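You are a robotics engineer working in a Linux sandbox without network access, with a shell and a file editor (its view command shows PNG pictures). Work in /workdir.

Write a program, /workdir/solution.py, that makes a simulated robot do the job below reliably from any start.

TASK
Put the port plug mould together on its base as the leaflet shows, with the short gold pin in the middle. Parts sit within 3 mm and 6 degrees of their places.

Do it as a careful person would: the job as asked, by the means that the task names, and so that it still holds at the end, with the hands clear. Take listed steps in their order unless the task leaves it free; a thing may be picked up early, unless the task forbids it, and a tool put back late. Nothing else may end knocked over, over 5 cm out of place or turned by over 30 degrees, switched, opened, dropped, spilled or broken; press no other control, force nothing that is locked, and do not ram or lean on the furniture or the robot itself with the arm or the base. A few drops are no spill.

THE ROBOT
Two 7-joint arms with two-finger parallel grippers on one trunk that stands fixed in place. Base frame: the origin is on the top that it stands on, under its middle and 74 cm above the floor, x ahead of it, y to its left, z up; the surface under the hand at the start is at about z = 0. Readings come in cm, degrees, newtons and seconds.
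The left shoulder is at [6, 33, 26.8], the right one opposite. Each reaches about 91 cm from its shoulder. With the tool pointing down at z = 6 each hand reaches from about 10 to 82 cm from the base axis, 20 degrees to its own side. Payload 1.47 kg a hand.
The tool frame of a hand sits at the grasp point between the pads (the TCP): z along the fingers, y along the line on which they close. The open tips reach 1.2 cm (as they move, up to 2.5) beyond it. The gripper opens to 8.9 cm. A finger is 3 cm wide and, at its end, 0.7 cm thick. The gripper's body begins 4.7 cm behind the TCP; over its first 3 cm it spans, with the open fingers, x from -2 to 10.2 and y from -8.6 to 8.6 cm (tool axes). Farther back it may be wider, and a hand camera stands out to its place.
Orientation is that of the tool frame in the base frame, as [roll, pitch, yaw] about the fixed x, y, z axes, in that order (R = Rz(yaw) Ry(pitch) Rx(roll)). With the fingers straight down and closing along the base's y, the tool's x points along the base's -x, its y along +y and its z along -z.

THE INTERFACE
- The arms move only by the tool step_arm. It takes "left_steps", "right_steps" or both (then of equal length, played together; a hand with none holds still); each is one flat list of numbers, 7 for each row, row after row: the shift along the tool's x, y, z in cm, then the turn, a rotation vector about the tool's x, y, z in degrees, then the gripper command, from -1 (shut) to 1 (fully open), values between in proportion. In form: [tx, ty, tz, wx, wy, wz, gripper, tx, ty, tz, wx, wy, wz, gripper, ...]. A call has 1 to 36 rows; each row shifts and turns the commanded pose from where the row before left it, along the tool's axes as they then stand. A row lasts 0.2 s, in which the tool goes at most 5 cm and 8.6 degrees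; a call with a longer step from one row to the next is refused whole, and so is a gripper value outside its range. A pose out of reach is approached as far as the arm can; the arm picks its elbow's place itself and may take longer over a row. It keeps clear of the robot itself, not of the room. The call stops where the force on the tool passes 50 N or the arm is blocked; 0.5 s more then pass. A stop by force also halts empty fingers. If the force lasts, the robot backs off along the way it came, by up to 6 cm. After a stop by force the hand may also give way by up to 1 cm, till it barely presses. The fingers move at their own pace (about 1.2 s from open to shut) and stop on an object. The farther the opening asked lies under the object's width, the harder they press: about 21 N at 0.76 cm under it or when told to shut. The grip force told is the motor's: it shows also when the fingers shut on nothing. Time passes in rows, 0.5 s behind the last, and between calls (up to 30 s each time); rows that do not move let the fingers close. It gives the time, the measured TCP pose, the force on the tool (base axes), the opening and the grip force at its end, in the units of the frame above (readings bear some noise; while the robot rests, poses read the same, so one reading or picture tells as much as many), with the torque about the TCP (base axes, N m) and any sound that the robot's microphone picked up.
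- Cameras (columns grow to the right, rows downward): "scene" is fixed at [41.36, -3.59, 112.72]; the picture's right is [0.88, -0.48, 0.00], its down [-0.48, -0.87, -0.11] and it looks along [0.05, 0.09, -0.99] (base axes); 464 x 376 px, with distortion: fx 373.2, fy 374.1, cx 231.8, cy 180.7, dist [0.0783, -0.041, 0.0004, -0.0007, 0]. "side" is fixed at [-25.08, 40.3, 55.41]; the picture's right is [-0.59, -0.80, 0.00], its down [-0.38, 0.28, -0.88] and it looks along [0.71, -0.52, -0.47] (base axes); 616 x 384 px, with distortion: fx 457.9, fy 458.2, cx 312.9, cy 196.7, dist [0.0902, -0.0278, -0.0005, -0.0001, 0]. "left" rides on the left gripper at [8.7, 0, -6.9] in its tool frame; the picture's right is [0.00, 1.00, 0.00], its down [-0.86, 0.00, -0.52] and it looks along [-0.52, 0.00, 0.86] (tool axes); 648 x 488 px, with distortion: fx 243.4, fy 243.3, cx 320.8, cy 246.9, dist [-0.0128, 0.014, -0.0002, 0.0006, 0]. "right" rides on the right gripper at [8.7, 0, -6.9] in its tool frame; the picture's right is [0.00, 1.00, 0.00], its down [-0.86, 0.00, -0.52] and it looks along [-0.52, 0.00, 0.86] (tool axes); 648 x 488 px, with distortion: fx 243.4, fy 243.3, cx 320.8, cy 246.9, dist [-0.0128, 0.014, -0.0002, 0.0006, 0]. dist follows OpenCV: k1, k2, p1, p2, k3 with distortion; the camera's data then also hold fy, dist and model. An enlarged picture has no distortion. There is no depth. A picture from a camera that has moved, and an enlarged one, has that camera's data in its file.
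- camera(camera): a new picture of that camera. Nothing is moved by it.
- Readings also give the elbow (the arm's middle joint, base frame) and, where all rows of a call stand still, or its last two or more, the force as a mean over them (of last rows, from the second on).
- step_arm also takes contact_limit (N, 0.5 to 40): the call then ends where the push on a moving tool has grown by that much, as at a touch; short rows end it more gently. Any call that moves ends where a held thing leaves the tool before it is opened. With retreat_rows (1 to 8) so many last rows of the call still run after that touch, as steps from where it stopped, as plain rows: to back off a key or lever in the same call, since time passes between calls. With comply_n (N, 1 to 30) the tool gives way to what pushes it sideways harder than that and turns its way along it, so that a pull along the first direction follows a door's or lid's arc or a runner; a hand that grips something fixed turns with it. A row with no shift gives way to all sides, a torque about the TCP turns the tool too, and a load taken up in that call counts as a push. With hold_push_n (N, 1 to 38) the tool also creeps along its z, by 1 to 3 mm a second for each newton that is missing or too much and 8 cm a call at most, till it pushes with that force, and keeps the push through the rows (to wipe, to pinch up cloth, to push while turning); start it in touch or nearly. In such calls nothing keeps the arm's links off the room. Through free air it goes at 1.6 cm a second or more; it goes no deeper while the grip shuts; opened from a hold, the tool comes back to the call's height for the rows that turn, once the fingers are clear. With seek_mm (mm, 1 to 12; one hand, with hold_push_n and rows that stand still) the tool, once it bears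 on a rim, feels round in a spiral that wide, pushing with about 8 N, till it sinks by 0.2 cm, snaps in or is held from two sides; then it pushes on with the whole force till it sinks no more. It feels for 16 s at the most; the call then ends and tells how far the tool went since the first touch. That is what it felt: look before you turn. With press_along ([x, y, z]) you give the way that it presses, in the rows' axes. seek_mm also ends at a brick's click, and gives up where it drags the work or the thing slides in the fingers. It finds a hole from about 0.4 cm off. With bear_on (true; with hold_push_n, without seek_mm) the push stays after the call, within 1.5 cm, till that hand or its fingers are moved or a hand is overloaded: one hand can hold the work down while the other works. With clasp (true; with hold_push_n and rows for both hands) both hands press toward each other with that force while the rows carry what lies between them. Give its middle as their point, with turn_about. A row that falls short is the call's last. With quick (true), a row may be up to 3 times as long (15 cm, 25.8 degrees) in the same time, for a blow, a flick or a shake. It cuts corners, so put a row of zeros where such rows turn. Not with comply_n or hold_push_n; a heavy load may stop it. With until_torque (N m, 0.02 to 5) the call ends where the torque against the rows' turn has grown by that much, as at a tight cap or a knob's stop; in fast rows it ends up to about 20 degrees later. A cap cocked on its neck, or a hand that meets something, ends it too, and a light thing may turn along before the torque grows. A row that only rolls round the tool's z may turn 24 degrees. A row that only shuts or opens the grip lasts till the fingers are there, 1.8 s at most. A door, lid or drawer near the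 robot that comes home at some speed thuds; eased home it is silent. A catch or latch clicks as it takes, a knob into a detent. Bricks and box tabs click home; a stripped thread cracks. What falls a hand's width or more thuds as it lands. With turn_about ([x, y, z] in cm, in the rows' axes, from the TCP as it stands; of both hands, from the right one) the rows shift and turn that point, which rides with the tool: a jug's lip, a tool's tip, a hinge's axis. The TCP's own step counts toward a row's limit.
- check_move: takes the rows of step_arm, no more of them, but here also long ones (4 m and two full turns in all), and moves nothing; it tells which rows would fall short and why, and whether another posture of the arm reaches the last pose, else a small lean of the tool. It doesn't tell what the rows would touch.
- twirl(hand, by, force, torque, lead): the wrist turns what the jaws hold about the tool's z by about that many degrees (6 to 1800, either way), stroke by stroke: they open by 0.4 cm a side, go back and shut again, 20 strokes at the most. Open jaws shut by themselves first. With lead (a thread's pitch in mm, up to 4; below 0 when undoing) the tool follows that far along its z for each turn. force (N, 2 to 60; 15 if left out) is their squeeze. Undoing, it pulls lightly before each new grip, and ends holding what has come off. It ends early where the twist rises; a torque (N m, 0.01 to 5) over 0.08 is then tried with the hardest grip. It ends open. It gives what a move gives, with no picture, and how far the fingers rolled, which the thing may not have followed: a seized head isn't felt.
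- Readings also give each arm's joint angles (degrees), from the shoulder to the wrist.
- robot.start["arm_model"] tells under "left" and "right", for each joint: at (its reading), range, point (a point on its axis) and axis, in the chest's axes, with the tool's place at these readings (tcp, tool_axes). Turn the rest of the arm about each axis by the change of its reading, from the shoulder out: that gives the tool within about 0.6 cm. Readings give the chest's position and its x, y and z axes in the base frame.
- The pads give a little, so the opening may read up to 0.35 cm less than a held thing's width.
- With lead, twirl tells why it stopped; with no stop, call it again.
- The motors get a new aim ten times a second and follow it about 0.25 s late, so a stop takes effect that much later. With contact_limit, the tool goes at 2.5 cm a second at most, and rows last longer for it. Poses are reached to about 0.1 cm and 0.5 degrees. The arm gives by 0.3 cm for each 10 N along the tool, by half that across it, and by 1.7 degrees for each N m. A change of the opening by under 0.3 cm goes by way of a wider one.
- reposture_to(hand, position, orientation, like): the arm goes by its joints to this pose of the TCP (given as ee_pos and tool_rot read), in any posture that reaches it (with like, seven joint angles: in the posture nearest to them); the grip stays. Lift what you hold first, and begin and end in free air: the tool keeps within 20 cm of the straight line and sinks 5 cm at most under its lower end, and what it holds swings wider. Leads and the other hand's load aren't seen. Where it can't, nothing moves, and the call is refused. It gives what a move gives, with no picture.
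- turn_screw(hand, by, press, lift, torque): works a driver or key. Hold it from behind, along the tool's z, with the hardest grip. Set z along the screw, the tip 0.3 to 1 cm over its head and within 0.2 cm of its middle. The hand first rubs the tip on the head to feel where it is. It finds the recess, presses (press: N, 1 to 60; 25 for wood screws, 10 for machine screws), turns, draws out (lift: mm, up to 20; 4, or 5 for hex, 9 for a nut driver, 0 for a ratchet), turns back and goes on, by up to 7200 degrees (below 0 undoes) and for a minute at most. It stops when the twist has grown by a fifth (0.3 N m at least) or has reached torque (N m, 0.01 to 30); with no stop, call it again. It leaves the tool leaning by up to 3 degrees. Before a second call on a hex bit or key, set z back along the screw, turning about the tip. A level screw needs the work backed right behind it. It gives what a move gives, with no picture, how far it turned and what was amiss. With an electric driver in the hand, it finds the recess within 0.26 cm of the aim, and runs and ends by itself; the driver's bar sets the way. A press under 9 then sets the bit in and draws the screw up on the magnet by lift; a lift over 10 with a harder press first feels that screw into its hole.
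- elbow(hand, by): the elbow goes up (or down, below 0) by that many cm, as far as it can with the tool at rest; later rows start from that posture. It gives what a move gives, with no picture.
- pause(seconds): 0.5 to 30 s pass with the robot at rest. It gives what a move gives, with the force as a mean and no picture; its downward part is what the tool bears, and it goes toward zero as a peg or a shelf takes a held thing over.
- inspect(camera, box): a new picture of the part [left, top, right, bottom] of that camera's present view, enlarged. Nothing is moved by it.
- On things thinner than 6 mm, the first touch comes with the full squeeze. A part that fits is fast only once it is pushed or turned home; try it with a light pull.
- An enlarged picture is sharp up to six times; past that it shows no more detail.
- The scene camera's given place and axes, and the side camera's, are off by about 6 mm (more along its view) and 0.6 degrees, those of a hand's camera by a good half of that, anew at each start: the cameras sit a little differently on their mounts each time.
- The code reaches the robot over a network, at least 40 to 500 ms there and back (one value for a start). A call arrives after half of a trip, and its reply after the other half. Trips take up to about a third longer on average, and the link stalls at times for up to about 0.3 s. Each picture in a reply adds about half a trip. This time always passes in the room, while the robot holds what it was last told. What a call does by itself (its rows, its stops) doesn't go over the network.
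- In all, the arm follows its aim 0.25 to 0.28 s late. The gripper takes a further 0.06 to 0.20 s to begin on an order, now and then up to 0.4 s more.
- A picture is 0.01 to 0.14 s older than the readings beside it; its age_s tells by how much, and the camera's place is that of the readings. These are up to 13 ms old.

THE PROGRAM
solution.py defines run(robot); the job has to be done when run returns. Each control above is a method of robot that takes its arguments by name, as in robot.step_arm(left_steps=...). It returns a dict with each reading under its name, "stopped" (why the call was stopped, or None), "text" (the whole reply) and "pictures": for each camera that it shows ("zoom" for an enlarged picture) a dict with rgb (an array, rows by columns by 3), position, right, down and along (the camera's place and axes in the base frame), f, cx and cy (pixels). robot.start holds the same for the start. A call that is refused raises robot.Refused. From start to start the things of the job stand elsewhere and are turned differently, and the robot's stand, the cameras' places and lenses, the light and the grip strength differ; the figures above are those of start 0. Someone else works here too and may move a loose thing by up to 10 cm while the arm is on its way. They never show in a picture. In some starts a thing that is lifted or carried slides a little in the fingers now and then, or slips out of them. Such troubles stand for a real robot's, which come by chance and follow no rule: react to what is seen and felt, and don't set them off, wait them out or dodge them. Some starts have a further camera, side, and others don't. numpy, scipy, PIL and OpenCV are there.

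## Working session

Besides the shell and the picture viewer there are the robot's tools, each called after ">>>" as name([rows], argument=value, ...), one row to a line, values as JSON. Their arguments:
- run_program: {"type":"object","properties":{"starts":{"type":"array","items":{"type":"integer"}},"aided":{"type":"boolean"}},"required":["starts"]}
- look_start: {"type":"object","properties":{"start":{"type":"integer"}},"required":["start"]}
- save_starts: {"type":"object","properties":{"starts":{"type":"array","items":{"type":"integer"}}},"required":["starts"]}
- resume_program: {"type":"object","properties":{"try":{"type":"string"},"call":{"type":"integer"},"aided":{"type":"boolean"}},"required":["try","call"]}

Start 0 reads:
time: 0.0
left_ee_pos: [36.26, 14.81, 35.03]
left_tool_rot: [-180.0, 0.0, -180.0]
left_force: [0.0, -0.4, -0.3]
left_torque: [0.0, 0.0, 0.0]
left_gripper_width: 8.88
left_gripper_force: 0.1
left_joint angles: [58.9, -26.3, -21.4, 120.1, -9.3, 84.8, -139.5]
left_elbow: [3.19, 41.39, 55.38]
right_ee_pos: [42.11, -19.19, 30.68]
right_tool_rot: [180.0, 0.0, -179.9]
right_force: [-0.2, -0.1, 0.4]
right_torque: [0.0, -0.05, 0.0]
right_gripper_width: 8.86
right_gripper_force: 0.1
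right_joint angles: [38.6, -18.7, -15.1, 122.2, -5.0, 76.0, -154.6]
right_elbow: [3.14, -36.95, 56.17]
chest position: [0.0, -0.02, 26.79]
chest axes: [[1.0, 0.0004, 0.0], [-0.0004, 1.0, 0.0], [0.0, 0.0, 1.0]]
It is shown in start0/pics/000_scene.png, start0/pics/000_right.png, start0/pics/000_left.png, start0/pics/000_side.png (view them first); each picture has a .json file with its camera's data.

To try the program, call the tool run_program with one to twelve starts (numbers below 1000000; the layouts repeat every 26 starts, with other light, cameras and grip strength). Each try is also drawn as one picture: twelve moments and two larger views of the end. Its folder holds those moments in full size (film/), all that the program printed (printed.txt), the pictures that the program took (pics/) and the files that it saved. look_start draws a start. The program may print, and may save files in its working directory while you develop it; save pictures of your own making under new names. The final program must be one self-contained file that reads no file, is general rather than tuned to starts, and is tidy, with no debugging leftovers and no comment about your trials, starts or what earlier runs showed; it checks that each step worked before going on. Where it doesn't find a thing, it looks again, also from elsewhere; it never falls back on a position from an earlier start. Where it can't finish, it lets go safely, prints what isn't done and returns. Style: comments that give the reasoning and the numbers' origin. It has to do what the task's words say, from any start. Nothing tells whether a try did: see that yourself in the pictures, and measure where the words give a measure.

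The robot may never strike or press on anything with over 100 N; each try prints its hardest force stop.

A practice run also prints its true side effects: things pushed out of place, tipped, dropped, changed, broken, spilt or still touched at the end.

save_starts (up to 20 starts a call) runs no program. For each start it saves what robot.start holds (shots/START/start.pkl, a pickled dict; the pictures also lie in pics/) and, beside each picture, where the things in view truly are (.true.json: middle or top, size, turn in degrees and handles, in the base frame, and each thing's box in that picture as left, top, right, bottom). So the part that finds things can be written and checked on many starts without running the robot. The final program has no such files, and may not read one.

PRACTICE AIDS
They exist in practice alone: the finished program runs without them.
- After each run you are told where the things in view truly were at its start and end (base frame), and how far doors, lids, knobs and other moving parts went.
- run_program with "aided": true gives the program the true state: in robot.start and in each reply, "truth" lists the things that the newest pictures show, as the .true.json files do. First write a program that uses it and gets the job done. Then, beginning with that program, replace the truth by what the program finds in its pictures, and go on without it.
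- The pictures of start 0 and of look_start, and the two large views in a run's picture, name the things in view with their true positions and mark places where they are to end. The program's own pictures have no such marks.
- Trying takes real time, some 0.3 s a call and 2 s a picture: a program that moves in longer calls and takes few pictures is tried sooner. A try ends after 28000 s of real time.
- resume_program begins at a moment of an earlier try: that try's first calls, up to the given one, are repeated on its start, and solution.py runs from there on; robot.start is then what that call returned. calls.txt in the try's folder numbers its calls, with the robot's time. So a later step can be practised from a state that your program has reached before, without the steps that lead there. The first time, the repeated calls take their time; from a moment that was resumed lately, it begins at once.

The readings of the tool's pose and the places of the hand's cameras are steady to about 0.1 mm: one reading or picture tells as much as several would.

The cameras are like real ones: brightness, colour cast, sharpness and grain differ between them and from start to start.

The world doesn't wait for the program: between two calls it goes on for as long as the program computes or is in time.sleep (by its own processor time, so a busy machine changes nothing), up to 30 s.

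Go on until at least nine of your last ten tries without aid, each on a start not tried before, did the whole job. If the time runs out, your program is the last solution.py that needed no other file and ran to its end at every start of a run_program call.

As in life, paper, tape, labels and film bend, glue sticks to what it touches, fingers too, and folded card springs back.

```bash
cd /workdir; ls -laR . | head -50; cat start0/pics/*.json; nproc; free -g; python3 -c "import numpy, scipy, cv2, PIL; print(numpy.__version__, scipy.__version__, cv2.__version__, PIL.__version__)"; pip list 2>/dev/null
```

```text
.:
total 16
drwxr-xr-x  4 agent agent 4096 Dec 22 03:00 .
drwxr-xr-x 22 root  root  4096 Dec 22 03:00 ..
drwxr-xr-x  2 agent agent 4096 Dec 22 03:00 pics
drwxr-xr-x  3 agent agent 4096 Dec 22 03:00 start0

./pics:
total 8
drwxr-xr-x 2 agent agent 4096 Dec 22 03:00 .
drwxr-xr-x 4 agent agent 4096 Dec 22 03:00 ..

./start0:
total 12
drwxr-xr-x 3 agent agent 4096 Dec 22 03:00 .
drwxr-xr-x 4 agent agent 4096 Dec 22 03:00 ..
drwxr-xr-x 2 agent agent 4096 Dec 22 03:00 pics

./start0/pics:
total 1388
drwxr-xr-x 2 agent agent   4096 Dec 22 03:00 .
drwxr-xr-x 3 agent agent   4096 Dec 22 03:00 ..
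-rw-r--r-- 1 agent agent    268 Jan  1  1970 000_left.json
-rw-r--r-- 1 agent agent 398872 Jan  1  1970 000_left.png
-rw-r--r-- 1 agent agent    270 Jan  1  1970 000_right.json
-rw-r--r-- 1 agent agent 430553 Jan  1  1970 000_right.png
-rw-r--r-- 1 agent agent    273 Jan  1  1970 000_scene.json
-rw-r--r-- 1 agent agent 247193 Jan  1  1970 000_scene.png
-rw-r--r-- 1 agent agent    275 Jan  1  1970 000_side.json
-rw-r--r-- 1 agent agent 308962 Jan  1  1970 000_side.png
{"position": [27.64, 14.9, 41.94], "right": [-0.001, 1.0, 0.0013], "down": [0.8561, 0.0001, 0.5166], "along": [0.5166, 0.0017, -0.8561], "f": 243.4, "cx": 320.8, "cy": 246.9, "fy": 243.3, "dist": [-0.0128, 0.014, -0.0002, 0.0006, 0], "model": "radial", "age_s": 0.021}{"position": [33.39, -19.22, 37.6], "right": [-0.0014, 1.0, 0.0006], "down": [0.8558, 0.0009, 0.5174], "along": [0.5174, 0.0013, -0.8558], "f": 243.4, "cx": 320.8, "cy": 246.9, "fy": 243.3, "dist": [-0.0128, 0.014, -0.0002, 0.0006, 0], "model": "radial", "age_s": 0.033}{"position": [41.36, -3.59, 112.72], "right": [0.8756, -0.483, 0.0], "down": [-0.4803, -0.8707, -0.1057], "along": [0.0511, 0.0926, -0.9944], "f": 373.2, "cx": 231.8, "cy": 180.7, "fy": 374.1, "dist": [0.0783, -0.041, 0.0004, -0.0007, 0], "model": "radial", "age_s": 0.103}{"position": [-25.08, 40.3, 55.41], "right": [-0.5935, -0.8048, 0.0], "down": [-0.3809, 0.2809, -0.8809], "along": [0.709, -0.5228, -0.4733], "f": 457.9, "cx": 312.9, "cy": 196.7, "fy": 458.2, "dist": [0.0902, -0.0278, -0.0005, -0.0001, 0], "model": "radial", "age_s": 0.096}2
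               total        used        free      shared  buff/cache   available
Mem:               3           0           3           0           0           3
Swap:              0           0           0
2.3.5 1.16.1 4.12.0 12.3.0
```

View /workdir/start0/pics/000_scene.png

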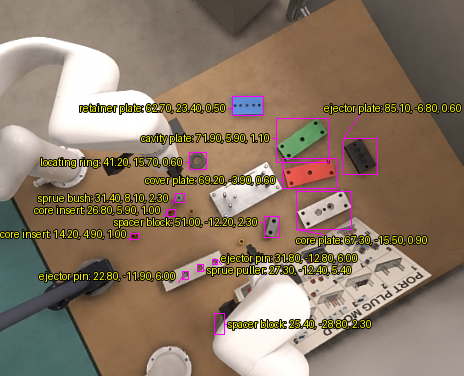

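View /workdir/start0/pics/000_right.png

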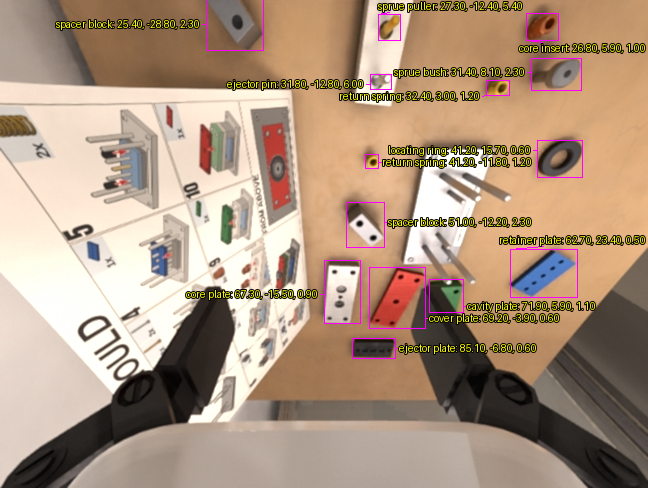

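View /workdir/start0/pics/000_left.png

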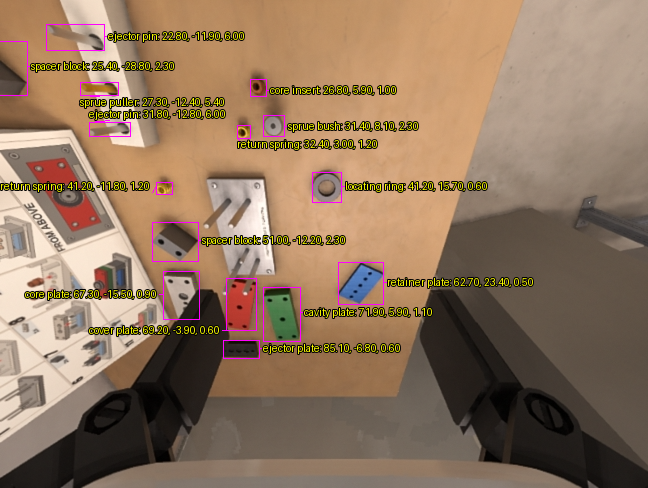

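View /workdir/start0/pics/000_side.png

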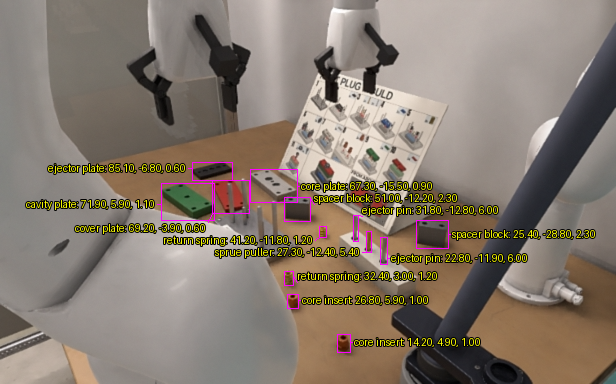

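>>> save_starts(starts=[0,1,2,3,4,5,6,7,8,9,10,11,12])

```text
shots/0: start.pkl, pics/000_scene.true.json, pics/000_right.true.json, pics/000_left.true.json, pics/000_side.true.json
shots/1: start.pkl, pics/000_scene.true.json, pics/000_right.true.json, pics/000_left.true.json, pics/000_side.true.json
shots/2: start.pkl, pics/000_scene.true.json, pics/000_right.true.json, pics/000_left.true.json, pics/000_side.true.json
shots/3: start.pkl, pics/000_scene.true.json, pics/000_right.true.json, pics/000_left.true.json, pics/000_side.true.json
shots/4: start.pkl, pics/000_scene.true.json, pics/000_right.true.json, pics/000_left.true.json, pics/000_side.true.json
shots/5: start.pkl, pics/000_scene.true.json, pics/000_right.true.json, pics/000_left.true.json, pics/000_side.true.json
shots/6: start.pkl, pics/000_scene.true.json, pics/000_right.true.json, pics/000_left.true.json, pics/000_side.true.json
shots/7: start.pkl, pics/000_scene.true.json, pics/000_right.true.json, pics/000_left.true.json, pics/000_side.true.json
shots/8: start.pkl, pics/000_scene.true.json, pics/000_right.true.json, pics/000_left.true.json, pics/000_side.true.json
shots/9: start.pkl, pics/000_scene.true.json, pics/000_right.true.json, pics/000_left.true.json, pics/000_side.true.json
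shots/10: start.pkl, pics/000_scene.true.json, pics/000_right.true.json, pics/000_left.true.json, pics/000_side.true.json
shots/11: start.pkl, pics/000_scene.true.json, pics/000_right.true.json, pics/000_left.true.json, pics/000_side.true.json
shots/12: start.pkl, pics/000_scene.true.json, pics/000_right.true.json, pics/000_left.true.json, pics/000_side.true.json
```

```bash
cd /workdir; ls -R shots/0; cat shots/0/pics/000_scene.true.json; echo; python3 -c "
import pickle
d=pickle.load(open('shots/0/start.pkl','rb'))
for k,v in d.items():
    if k=='pictures':
        for c,p in v.items(): print(c,{a:(b if a!='rgb' else b.shape) for a,b in p.items()})
    else: print(k,repr(v))
"
```

```text
shots/0:
pics
start.pkl

shots/0/pics:
000_left.json
000_left.png
000_left.true.json
000_right.json
000_right.png
000_right.true.json
000_scene.json
000_scene.png
000_scene.true.json
000_side.json
000_side.png
000_side.true.json
{"time_s": 0.0, "things": [{"name": "ejector plate", "centre": [85.1, -6.8, 0.6], "size": [9.4, 5.6, 1.2], "yaw": 89.0, "tilt": 0, "foot_top_z": [0.0, 1.2], "box": [343, 138, 377, 174]}, {"name": "retainer plate", "centre": [62.7, 23.4, 0.5], "size": [9.4, 5.6, 1.0], "yaw": 152.0, "tilt": 0, "foot_top_z": [0.0, 1.0], "box": [232, 96, 263, 115]}, {"name": "core plate", "centre": [67.3, -15.5, 0.9], "size": [15.0, 5.6, 1.8], "yaw": 177.0, "tilt": 0, "foot_top_z": [0.0, 1.8], "box": [296, 191, 351, 229]}, {"name": "cavity plate", "centre": [71.9, 5.9, 1.1], "size": [15.0, 5.6, 2.2], "yaw": -174.0, "tilt": 0, "foot_top_z": [0.0, 2.2], "box": [276, 118, 328, 162]}, {"name": "cover plate", "centre": [69.2, -3.9, 0.6], "size": [15.0, 5.6, 1.2], "yaw": 166.0, "tilt": 0, "foot_top_z": [0.0, 1.2], "box": [282, 158, 336, 188]}, {"name": "sprue puller", "centre": [27.3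, -12.4, 5.4], "size": [1.4, 1.4, 5.6], "yaw": 175.0, "tilt": 0, "foot_top_z": [2.6, 8.2], "box": [197, 264, 203, 271]}, {"name": "spacer block", "centre": [25.4, -28.8, 2.3], "size": [2.6, 5.6, 4.6], "yaw": -53.0, "tilt": 0, "foot_top_z": [0.0, 4.6], "box": [214, 313, 224, 334]}, {"name": "ejector pin", "centre": [31.8, -12.8, 6.0], "size": [1.4, 1.4, 6.8], "yaw": 175.0, "tilt": 0, "foot_top_z": [2.6, 9.4], "box": [212, 259, 217, 264]}, {"name": "return spring", "centre": [41.2, -11.8, 1.2], "size": [1.6, 1.5, 2.3], "yaw": -92.0, "tilt": 0, "foot_top_z": [0.0, 2.3]}, {"name": "core insert", "centre": [14.2, 4.9, 1.0], "size": [2.0, 2.0, 2.0], "yaw": 92.0, "tilt": 0, "foot_top_z": [0.0, 2.0], "box": [130, 233, 138, 239]}, {"name": "spacer block", "centre": [51.0, -12.2, 2.3], "size": [2.6, 5.6, 4.6], "yaw": -47.0, "tilt": 0, "foot_top_z": [0.0, 4.6], "box": [264, 216, 279, 237]}, {"name": "ejector pin", "centre": [22.8, -11.9, 6.0], "size": [1.4, 1.4, 6.8], "yaw": 175.0, "tilt": 0, "foot_top_z": [2.6, 9.4], "box": [182, 271, 188, 279]}, {"name": "return spring", "centre": [32.4, 3.0, 1.2], "size": [1.6, 1.5, 2.3], "yaw": 7.0, "tilt": 0, "foot_top_z": [0.0, 2.3]}, {"name": "core insert", "centre": [26.8, 5.9, 1.0], "size": [2.0, 2.0, 2.0], "yaw": -73.0, "tilt": 0, "foot_top_z": [0.0, 2.0], "box": [167, 209, 175, 216]}, {"name": "sprue bush", "centre": [31.4, 8.1, 2.3], "size": [2.6, 2.6, 4.6], "yaw": -138.0, "tilt": 0, "foot_top_z": [0.0, 4.6], "box": [175, 193, 184, 202]}, {"name": "locating ring", "centre": [41.2, 15.7, 0.6], "size": [5.0, 5.0, 1.1], "yaw": -108.0, "tilt": 0, "foot_top_z": [0.0, 1.1], "box": [189, 152, 206, 169]}]}
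stopped None
text 'time: 0.0\nleft_ee_pos: [36.26, 14.81, 35.03]\nleft_tool_rot: [-180.0, 0.0, -180.0]\nleft_force: [0.0, -0.4, -0.3]\nleft_torque: [0.0, 0.0, 0.0]\nleft_gripper_width: 8.88\nleft_gripper_force: 0.1\nleft_joint angles: [58.9, -26.3, -21.4, 120.1, -9.3, 84.8, -139.5]\nleft_elbow: [3.19, 41.39, 55.38]\nright_ee_pos: [42.11, -19.19, 30.68]\nright_tool_rot: [180.0, 0.0, -179.9]\nright_force: [-0.2, -0.1, 0.4]\nright_torque: [0.0, -0.05, 0.0]\nright_gripper_width: 8.86\nright_gripper_force: 0.1\nright_joint angles: [38.6, -18.7, -15.1, 122.2, -5.0, 76.0, -154.6]\nright_elbow: [3.14, -36.95, 56.17]\nchest position: [0.0, -0.02, 26.79]\nchest axes: [[1.0, 0.0004, 0.0], [-0.0004, 1.0, 0.0], [0.0, 0.0, 1.0]]'
time 0.0
left_ee_pos [36.26, 14.81, 35.03]
left_tool_rot [-180.0, 0.0, -180.0]
left_force [0.0, -0.4, -0.3]
left_torque [0.0, 0.0, 0.0]
left_gripper_width 8.88
left_gripper_force 0.1
left_joint angles [58.9, -26.3, -21.4, 120.1, -9.3, 84.8, -139.5]
left_elbow [3.19, 41.39, 55.38]
right_ee_pos [42.11, -19.19, 30.68]
right_tool_rot [180.0, 0.0, -179.9]
right_force [-0.2, -0.1, 0.4]
right_torque [0.0, -0.05, 0.0]
right_gripper_width 8.86
right_gripper_force 0.1
right_joint angles [38.6, -18.7, -15.1, 122.2, -5.0, 76.0, -154.6]
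right_elbow [3.14, -36.95, 56.17]
chest position [0.0, -0.02, 26.79]
chest axes [[1.0, 0.0004, 0.0], [-0.0004, 1.0, 0.0], [0.0, 0.0, 1.0]]
scene {'position': array([ 41.36,  -3.59, 112.72]), 'right': array([ 0.8756, -0.483 ,  0.    ]), 'down': array([-0.4803, -0.8707, -0.1057]), 'along': array([ 0.0511,  0.0926, -0.9944]), 'f': 373.2, 'cx': 231.8, 'cy': 180.7, 'fy': 374.1, 'dist': array([ 0.0783, -0.041 ,  0.0004, -0.0007,  0.    ]), 'model': 'radial', 'age_s': 0.103, 'rgb': (376, 464, 3)}
right {'position': array([ 33.39, -19.22,  37.6 ]), 'right': array([-1.4e-03,  1.0e+00,  6.0e-04]), 'down': array([0.8558, 0.0009, 0.5174]), 'along': array([ 0.5174,  0.0013, -0.8558]), 'f': 243.4, 'cx': 320.8, 'cy': 246.9, 'fy': 243.3, 'dist': array([-0.0128,  0.014 , -0.0002,  0.0006,  0.    ]), 'model': 'radial', 'age_s': 0.033, 'rgb': (488, 648, 3)}
left {'position': array([27.64, 14.9 , 41.94]), 'right': array([-0.001 ,  1.    ,  0.0013]), 'down': array([8.561e-01, 1.000e-04, 5.166e-01]), 'along': array([ 0.5166,  0.0017, -0.8561]), 'f': 243.4, 'cx': 320.8, 'cy': 246.9, 'fy': 243.3, 'dist': array([-0.0128,  0.014 , -0.0002,  0.0006,  0.    ]), 'model': 'radial', 'age_s': 0.021, 'rgb': (488, 648, 3)}
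side {'position': array([-25.08,  40.3 ,  55.41]), 'right': array([-0.5935, -0.8048,  0.    ]), 'down': array([-0.3809,  0.2809, -0.8809]), 'along': array([ 0.709 , -0.5228, -0.4733]), 'f': 457.9, 'cx': 312.9, 'cy': 196.7, 'fy': 458.2, 'dist': array([ 0.0902, -0.0278, -0.0005, -0.0001,  0.    ]), 'model': 'radial', 'age_s': 0.096, 'rgb': (384, 616, 3)}
arm_model {'left': {'at': [58.92, -26.33, -21.36, 120.05, -9.32, 84.79, -139.51], 'range': [[-175.0, 175.0], [-116.0, 118.0], [-175.0, 175.0], [-3.0, 181.0], [-175.0, 175.0], [-95.0, 178.0], [-175.0, 175.0]], 'point': [[6.0, 33.0, 0.0], [6.0, 33.0, 0.0], [-0.71, 44.13, 26.26], [3.19, 41.37, 28.43], [30.49, 19.73, 32.92], [30.49, 19.73, 32.92], [36.26, 14.8, 23.22]], 'axis': [[0.0, 0.0, -1.0], [0.8565, 0.5162, 0.0], [0.229, -0.3799, -0.8962], [0.6291, 0.7603, -0.1616], [-0.7576, 0.6463, 0.0912], [0.649, 0.7608, -0.0003], [0.0004, 0.0, 1.0]], 'slides': [False, False, False, False, False, False, False], 'tcp': [36.26, 14.8, 8.24], 'tool_axes': [[-1.0, -0.0004, 0.0004], [-0.0004, 1.0, 0.0], [-0.0004, 0.0, -1.0]]}, 'right': {'at': [38.6, -18.74, -15.12, 122.22, -4.97, 75.96, -154.58], 'range': [[-175.0, 175.0], [-116.0, 118.0], [-175.0, 175.0], [-3.0, 181.0], [-175.0, 175.0], [-95.0, 178.0], [-175.0, 175.0]], 'point': [[6.0, -33.0, 0.0], [6.0, -33.0, 0.0], [-1.36, -38.87, 27.75], [3.25, -36.95, 29.38], [35.23, -22.47, 28.56], [35.23, -22.47, 28.56], [42.09, -19.2, 18.87]], 'axis': [[0.0, 0.0, 1.0], [-0.6239, 0.7815, 0.0], [-0.2511, -0.2005, 0.947], [-0.4093, 0.9086, 0.0838], [0.876, 0.417, -0.2425], [-0.4298, 0.9029, -0.0003], [0.0002, -0.0002, -1.0]], 'slides': [False, False, False, False, False, False, False], 'tcp': [42.1, -19.21, 3.89], 'tool_axes': [[-1.0, -0.0006, -0.0002], [-0.0006, 1.0, -0.0002], [0.0002, -0.0002, -1.0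]]}}
```

>>> save_starts(starts=[13,14,15,16,17,18,19,20,21,22,23,24,25])

```text
shots/13: start.pkl, pics/000_scene.true.json, pics/000_right.true.json, pics/000_left.true.json, pics/000_side.true.json
shots/14: start.pkl, pics/000_scene.true.json, pics/000_right.true.json, pics/000_left.true.json, pics/000_side.true.json
shots/15: start.pkl, pics/000_scene.true.json, pics/000_right.true.json, pics/000_left.true.json, pics/000_side.true.json
shots/16: start.pkl, pics/000_scene.true.json, pics/000_right.true.json, pics/000_left.true.json, pics/000_side.true.json
shots/17: start.pkl, pics/000_scene.true.json, pics/000_right.true.json, pics/000_left.true.json, pics/000_side.true.json
shots/18: start.pkl, pics/000_scene.true.json, pics/000_right.true.json, pics/000_left.true.json, pics/000_side.true.json
shots/19: start.pkl, pics/000_scene.true.json, pics/000_right.true.json, pics/000_left.true.json, pics/000_side.true.json
shots/20: start.pkl, pics/000_scene.true.json, pics/000_right.true.json, pics/000_left.true.json, pics/000_side.true.json
shots/21: start.pkl, pics/000_scene.true.json, pics/000_right.true.json, pics/000_left.true.json, pics/000_side.true.json
shots/22: start.pkl, pics/000_scene.true.json, pics/000_right.true.json, pics/000_left.true.json, pics/000_side.true.json
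shots/23: start.pkl, pics/000_scene.true.json, pics/000_right.true.json, pics/000_left.true.json, pics/000_side.true.json
shots/24: start.pkl, pics/000_scene.true.json, pics/000_right.true.json, pics/000_left.true.json, pics/000_side.true.json
shots/25: start.pkl, pics/000_scene.true.json, pics/000_right.true.json, pics/000_left.true.json, pics/000_side.true.json
```

```bash
cd /workdir; mkdir -p tmp; cat > tmp/mont.py <<'EOF'
import pickle, numpy as np, cv2, sys
from PIL import Image
for grp,(a,b) in enumerate([(0,9),(9,18),(18,26)]):
    ims=[]
    for s in range(a,b):
        d=pickle.load(open(f'shots/{s}/start.pkl','rb'))
        im=d['pictures']['scene']['rgb'].copy()
        im=cv2.resize(im,(600,486))
        cv2.putText(im,str(s),(5,25),0,0.8,(255,255,0),2)
        ims.append(im)
    while len(ims)%3: ims.append(np.zeros_like(ims[0]))
    Image.fromarray(np.vstack([np.hstack(ims[i:i+3]) for i in range(0,len(ims),3)])).save(f'tmp/scene{grp}.png')
for s in range(26):
    d=pickle.load(open(f'shots/{s}/start.pkl','rb'))
    p=d['pictures']['scene']
    print(s,list(d['pictures']),d['left_ee_pos'],d['right_ee_pos'],d['chest position'],p['position'],p['rgb'].shape,p['f'],d['pictures']['left']['rgb'].shape,d['pictures']['left']['f'])
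EOF
python3 tmp/mont.py
```

```text
0 ['scene', 'right', 'left', 'side'] [36.26, 14.81, 35.03] [42.11, -19.19, 30.68] [0.0, -0.02, 26.79] [ 41.36  -3.59 112.72] (376, 464, 3) 373.2 (488, 648, 3) 243.4
1 ['scene', 'right', 'left', 'side'] [41.99, 19.48, 28.94] [35.82, -15.82, 34.46] [-0.0, 0.0, 26.79] [ 42.08 -27.27 112.44] (376, 464, 3) 463.9 (488, 648, 3) 243.4
2 ['scene', 'right', 'left', 'side'] [37.78, 10.32, 35.71] [43.39, -33.01, 35.73] [-0.0, 0.02, 26.78] [ 68.18 -25.06 104.37] (376, 464, 3) 408.8 (488, 648, 3) 243.4
3 ['scene', 'right', 'left', 'side'] [39.39, 24.31, 31.04] [38.07, -9.12, 34.69] [-0.01, -0.01, 26.82] [-47.33  55.54  97.01] (376, 464, 3) 513.1 (488, 648, 3) 243.4
4 ['scene', 'right', 'left', 'side'] [36.88, 13.16, 34.36] [43.4, -32.99, 34.33] [-0.0, -0.0, 26.78] [ 60.02 -26.43 121.08] (376, 464, 3) 322.4 (488, 648, 3) 243.4
5 ['scene', 'right', 'left', 'side'] [38.57, 25.63, 35.11] [37.43, -11.52, 38.0] [0.01, 0.0, 26.8] [ 41.75  38.73 150.36] (376, 464, 3) 507.0 (488, 648, 3) 243.4
6 ['scene', 'right', 'left', 'side'] [35.78, 15.88, 34.9] [36.23, -14.85, 39.01] [0.0, -0.0, 26.79] [ 48.66  11.35 115.42] (376, 464, 3) 399.4 (488, 648, 3) 243.4
7 ['scene', 'right', 'left', 'side'] [52.73, 8.43, 34.89] [40.22, -22.86, 28.71] [-0.0, -0.01, 26.81] [ 27.98 -44.83 140.77] (376, 464, 3) 492.0 (488, 648, 3) 243.4
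8 ['scene', 'right', 'left', 'side'] [37.36, 11.74, 32.51] [34.34, -18.83, 36.03] [0.0, 0.0, 26.78] [ 39.06   0.22 123.85] (376, 464, 3) 400.1 (488, 648, 3) 243.4
9 ['scene', 'right', 'left', 'side'] [33.18, 20.81, 37.45] [38.37, -7.87, 35.23] [0.01, -0.0, 26.81] [ 21.12  43.03 146.21] (376, 464, 3) 513.1 (488, 648, 3) 243.4
10 ['scene', 'right', 'left', 'side'] [36.01, 15.32, 39.4] [37.97, -9.57, 32.0] [0.0, -0.01, 26.8] [ 75.32  30.23 109.7 ] (376, 464, 3) 376.7 (488, 648, 3) 243.4
11 ['scene', 'right', 'left', 'side'] [39.86, 23.5, 30.87] [37.5, -11.3, 33.11] [-0.0, 0.0, 26.8] [ 74.25  19.99 104.7 ] (376, 464, 3) 393.3 (488, 648, 3) 243.4
12 ['scene', 'right', 'left', 'side'] [34.88, 17.78, 34.19] [38.2, -8.64, 34.96] [0.02, 0.0, 26.8] [-25.18 -14.35  90.86] (376, 464, 3) 407.5 (488, 648, 3) 243.4
13 ['scene', 'right', 'left', 'side'] [39.59, 23.97, 32.45] [37.69, -10.65, 35.58] [0.01, -0.01, 26.79] [ 57.79  26.3  116.92] (376, 464, 3) 397.5 (488, 648, 3) 243.4
14 ['scene', 'right', 'left', 'side'] [38.07, 9.23, 32.74] [39.35, -24.33, 34.17] [0.02, -0.0, 26.82] [ 31.67 -31.25 112.6 ] (376, 464, 3) 484.6 (488, 648, 3) 243.4
15 ['scene', 'right', 'left', 'side'] [47.7, 18.12, 30.14] [36.62, -13.87, 33.69] [0.0, -0.01, 26.81] [-15.16  41.65  83.71] (376, 464, 3) 499.2 (488, 648, 3) 243.4
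16 ['scene', 'right', 'left', 'side'] [49.51, 36.9, 32.94] [38.62, -6.63, 33.38] [-0.01, -0.01, 26.8] [ 15.19  31.42 114.66] (376, 464, 3) 461.0 (488, 648, 3) 243.4
17 ['scene', 'right', 'left', 'side'] [33.33, 20.54, 36.8] [32.71, -33.01, 35.69] [-0.01, -0.01, 26.79] [ 19.71  23.86 113.93] (376, 464, 3) 403.8 (488, 648, 3) 243.4
18 ['scene', 'right', 'left', 'side'] [39.3, 50.62, 31.08] [38.98, 3.73, 29.09] [0.0, 0.01, 26.81] [ 14.7   28.02 118.11] (376, 464, 3) 478.7 (488, 648, 3) 243.4
19 ['scene', 'right', 'left', 'side'] [36.51, 14.15, 34.68] [36.34, -14.61, 34.23] [0.01, 0.0, 26.8] [ 75.32  46.62 139.98] (376, 464, 3) 513.1 (488, 648, 3) 243.4
20 ['scene', 'right', 'left', 'side'] [41.81, 42.91, 32.54] [46.25, -0.21, 31.18] [0.0, 0.02, 26.8] [  1.74   7.   113.61] (376, 464, 3) 428.5 (488, 648, 3) 243.4
21 ['scene', 'right', 'left', 'side'] [37.75, 10.45, 34.29] [39.34, -24.34, 32.17] [-0.01, 0.0, 26.8] [ 54.03 -24.2  112.24] (376, 464, 3) 363.5 (488, 648, 3) 243.4
22 ['scene', 'right', 'left', 'side'] [34.05, 19.36, 35.46] [37.28, -11.98, 31.49] [-0.01, -0.01, 26.8] [102.68  62.07  80.14] (376, 464, 3) 424.3 (488, 648, 3) 243.4
23 ['scene', 'right', 'left', 'side'] [45.73, 46.07, 31.17] [39.03, -2.99, 32.04] [0.0, 0.0, 26.81] [ 51.93  46.28 113.02] (376, 464, 3) 408.1 (488, 648, 3) 243.4
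24 ['scene', 'right', 'left', 'side'] [43.55, 46.4, 30.0] [39.04, 3.28, 36.35] [0.02, -0.01, 26.79] [ 11.45  41.5  146.13] (376, 464, 3) 513.1 (488, 648, 3) 243.4
25 ['scene', 'right', 'left', 'side'] [32.9, 21.24, 37.67] [38.39, -7.68, 33.92] [0.01, -0.0, 26.81] [-20.76  40.59  87.96] (376, 464, 3) 438.7 (488, 648, 3) 243.4
```

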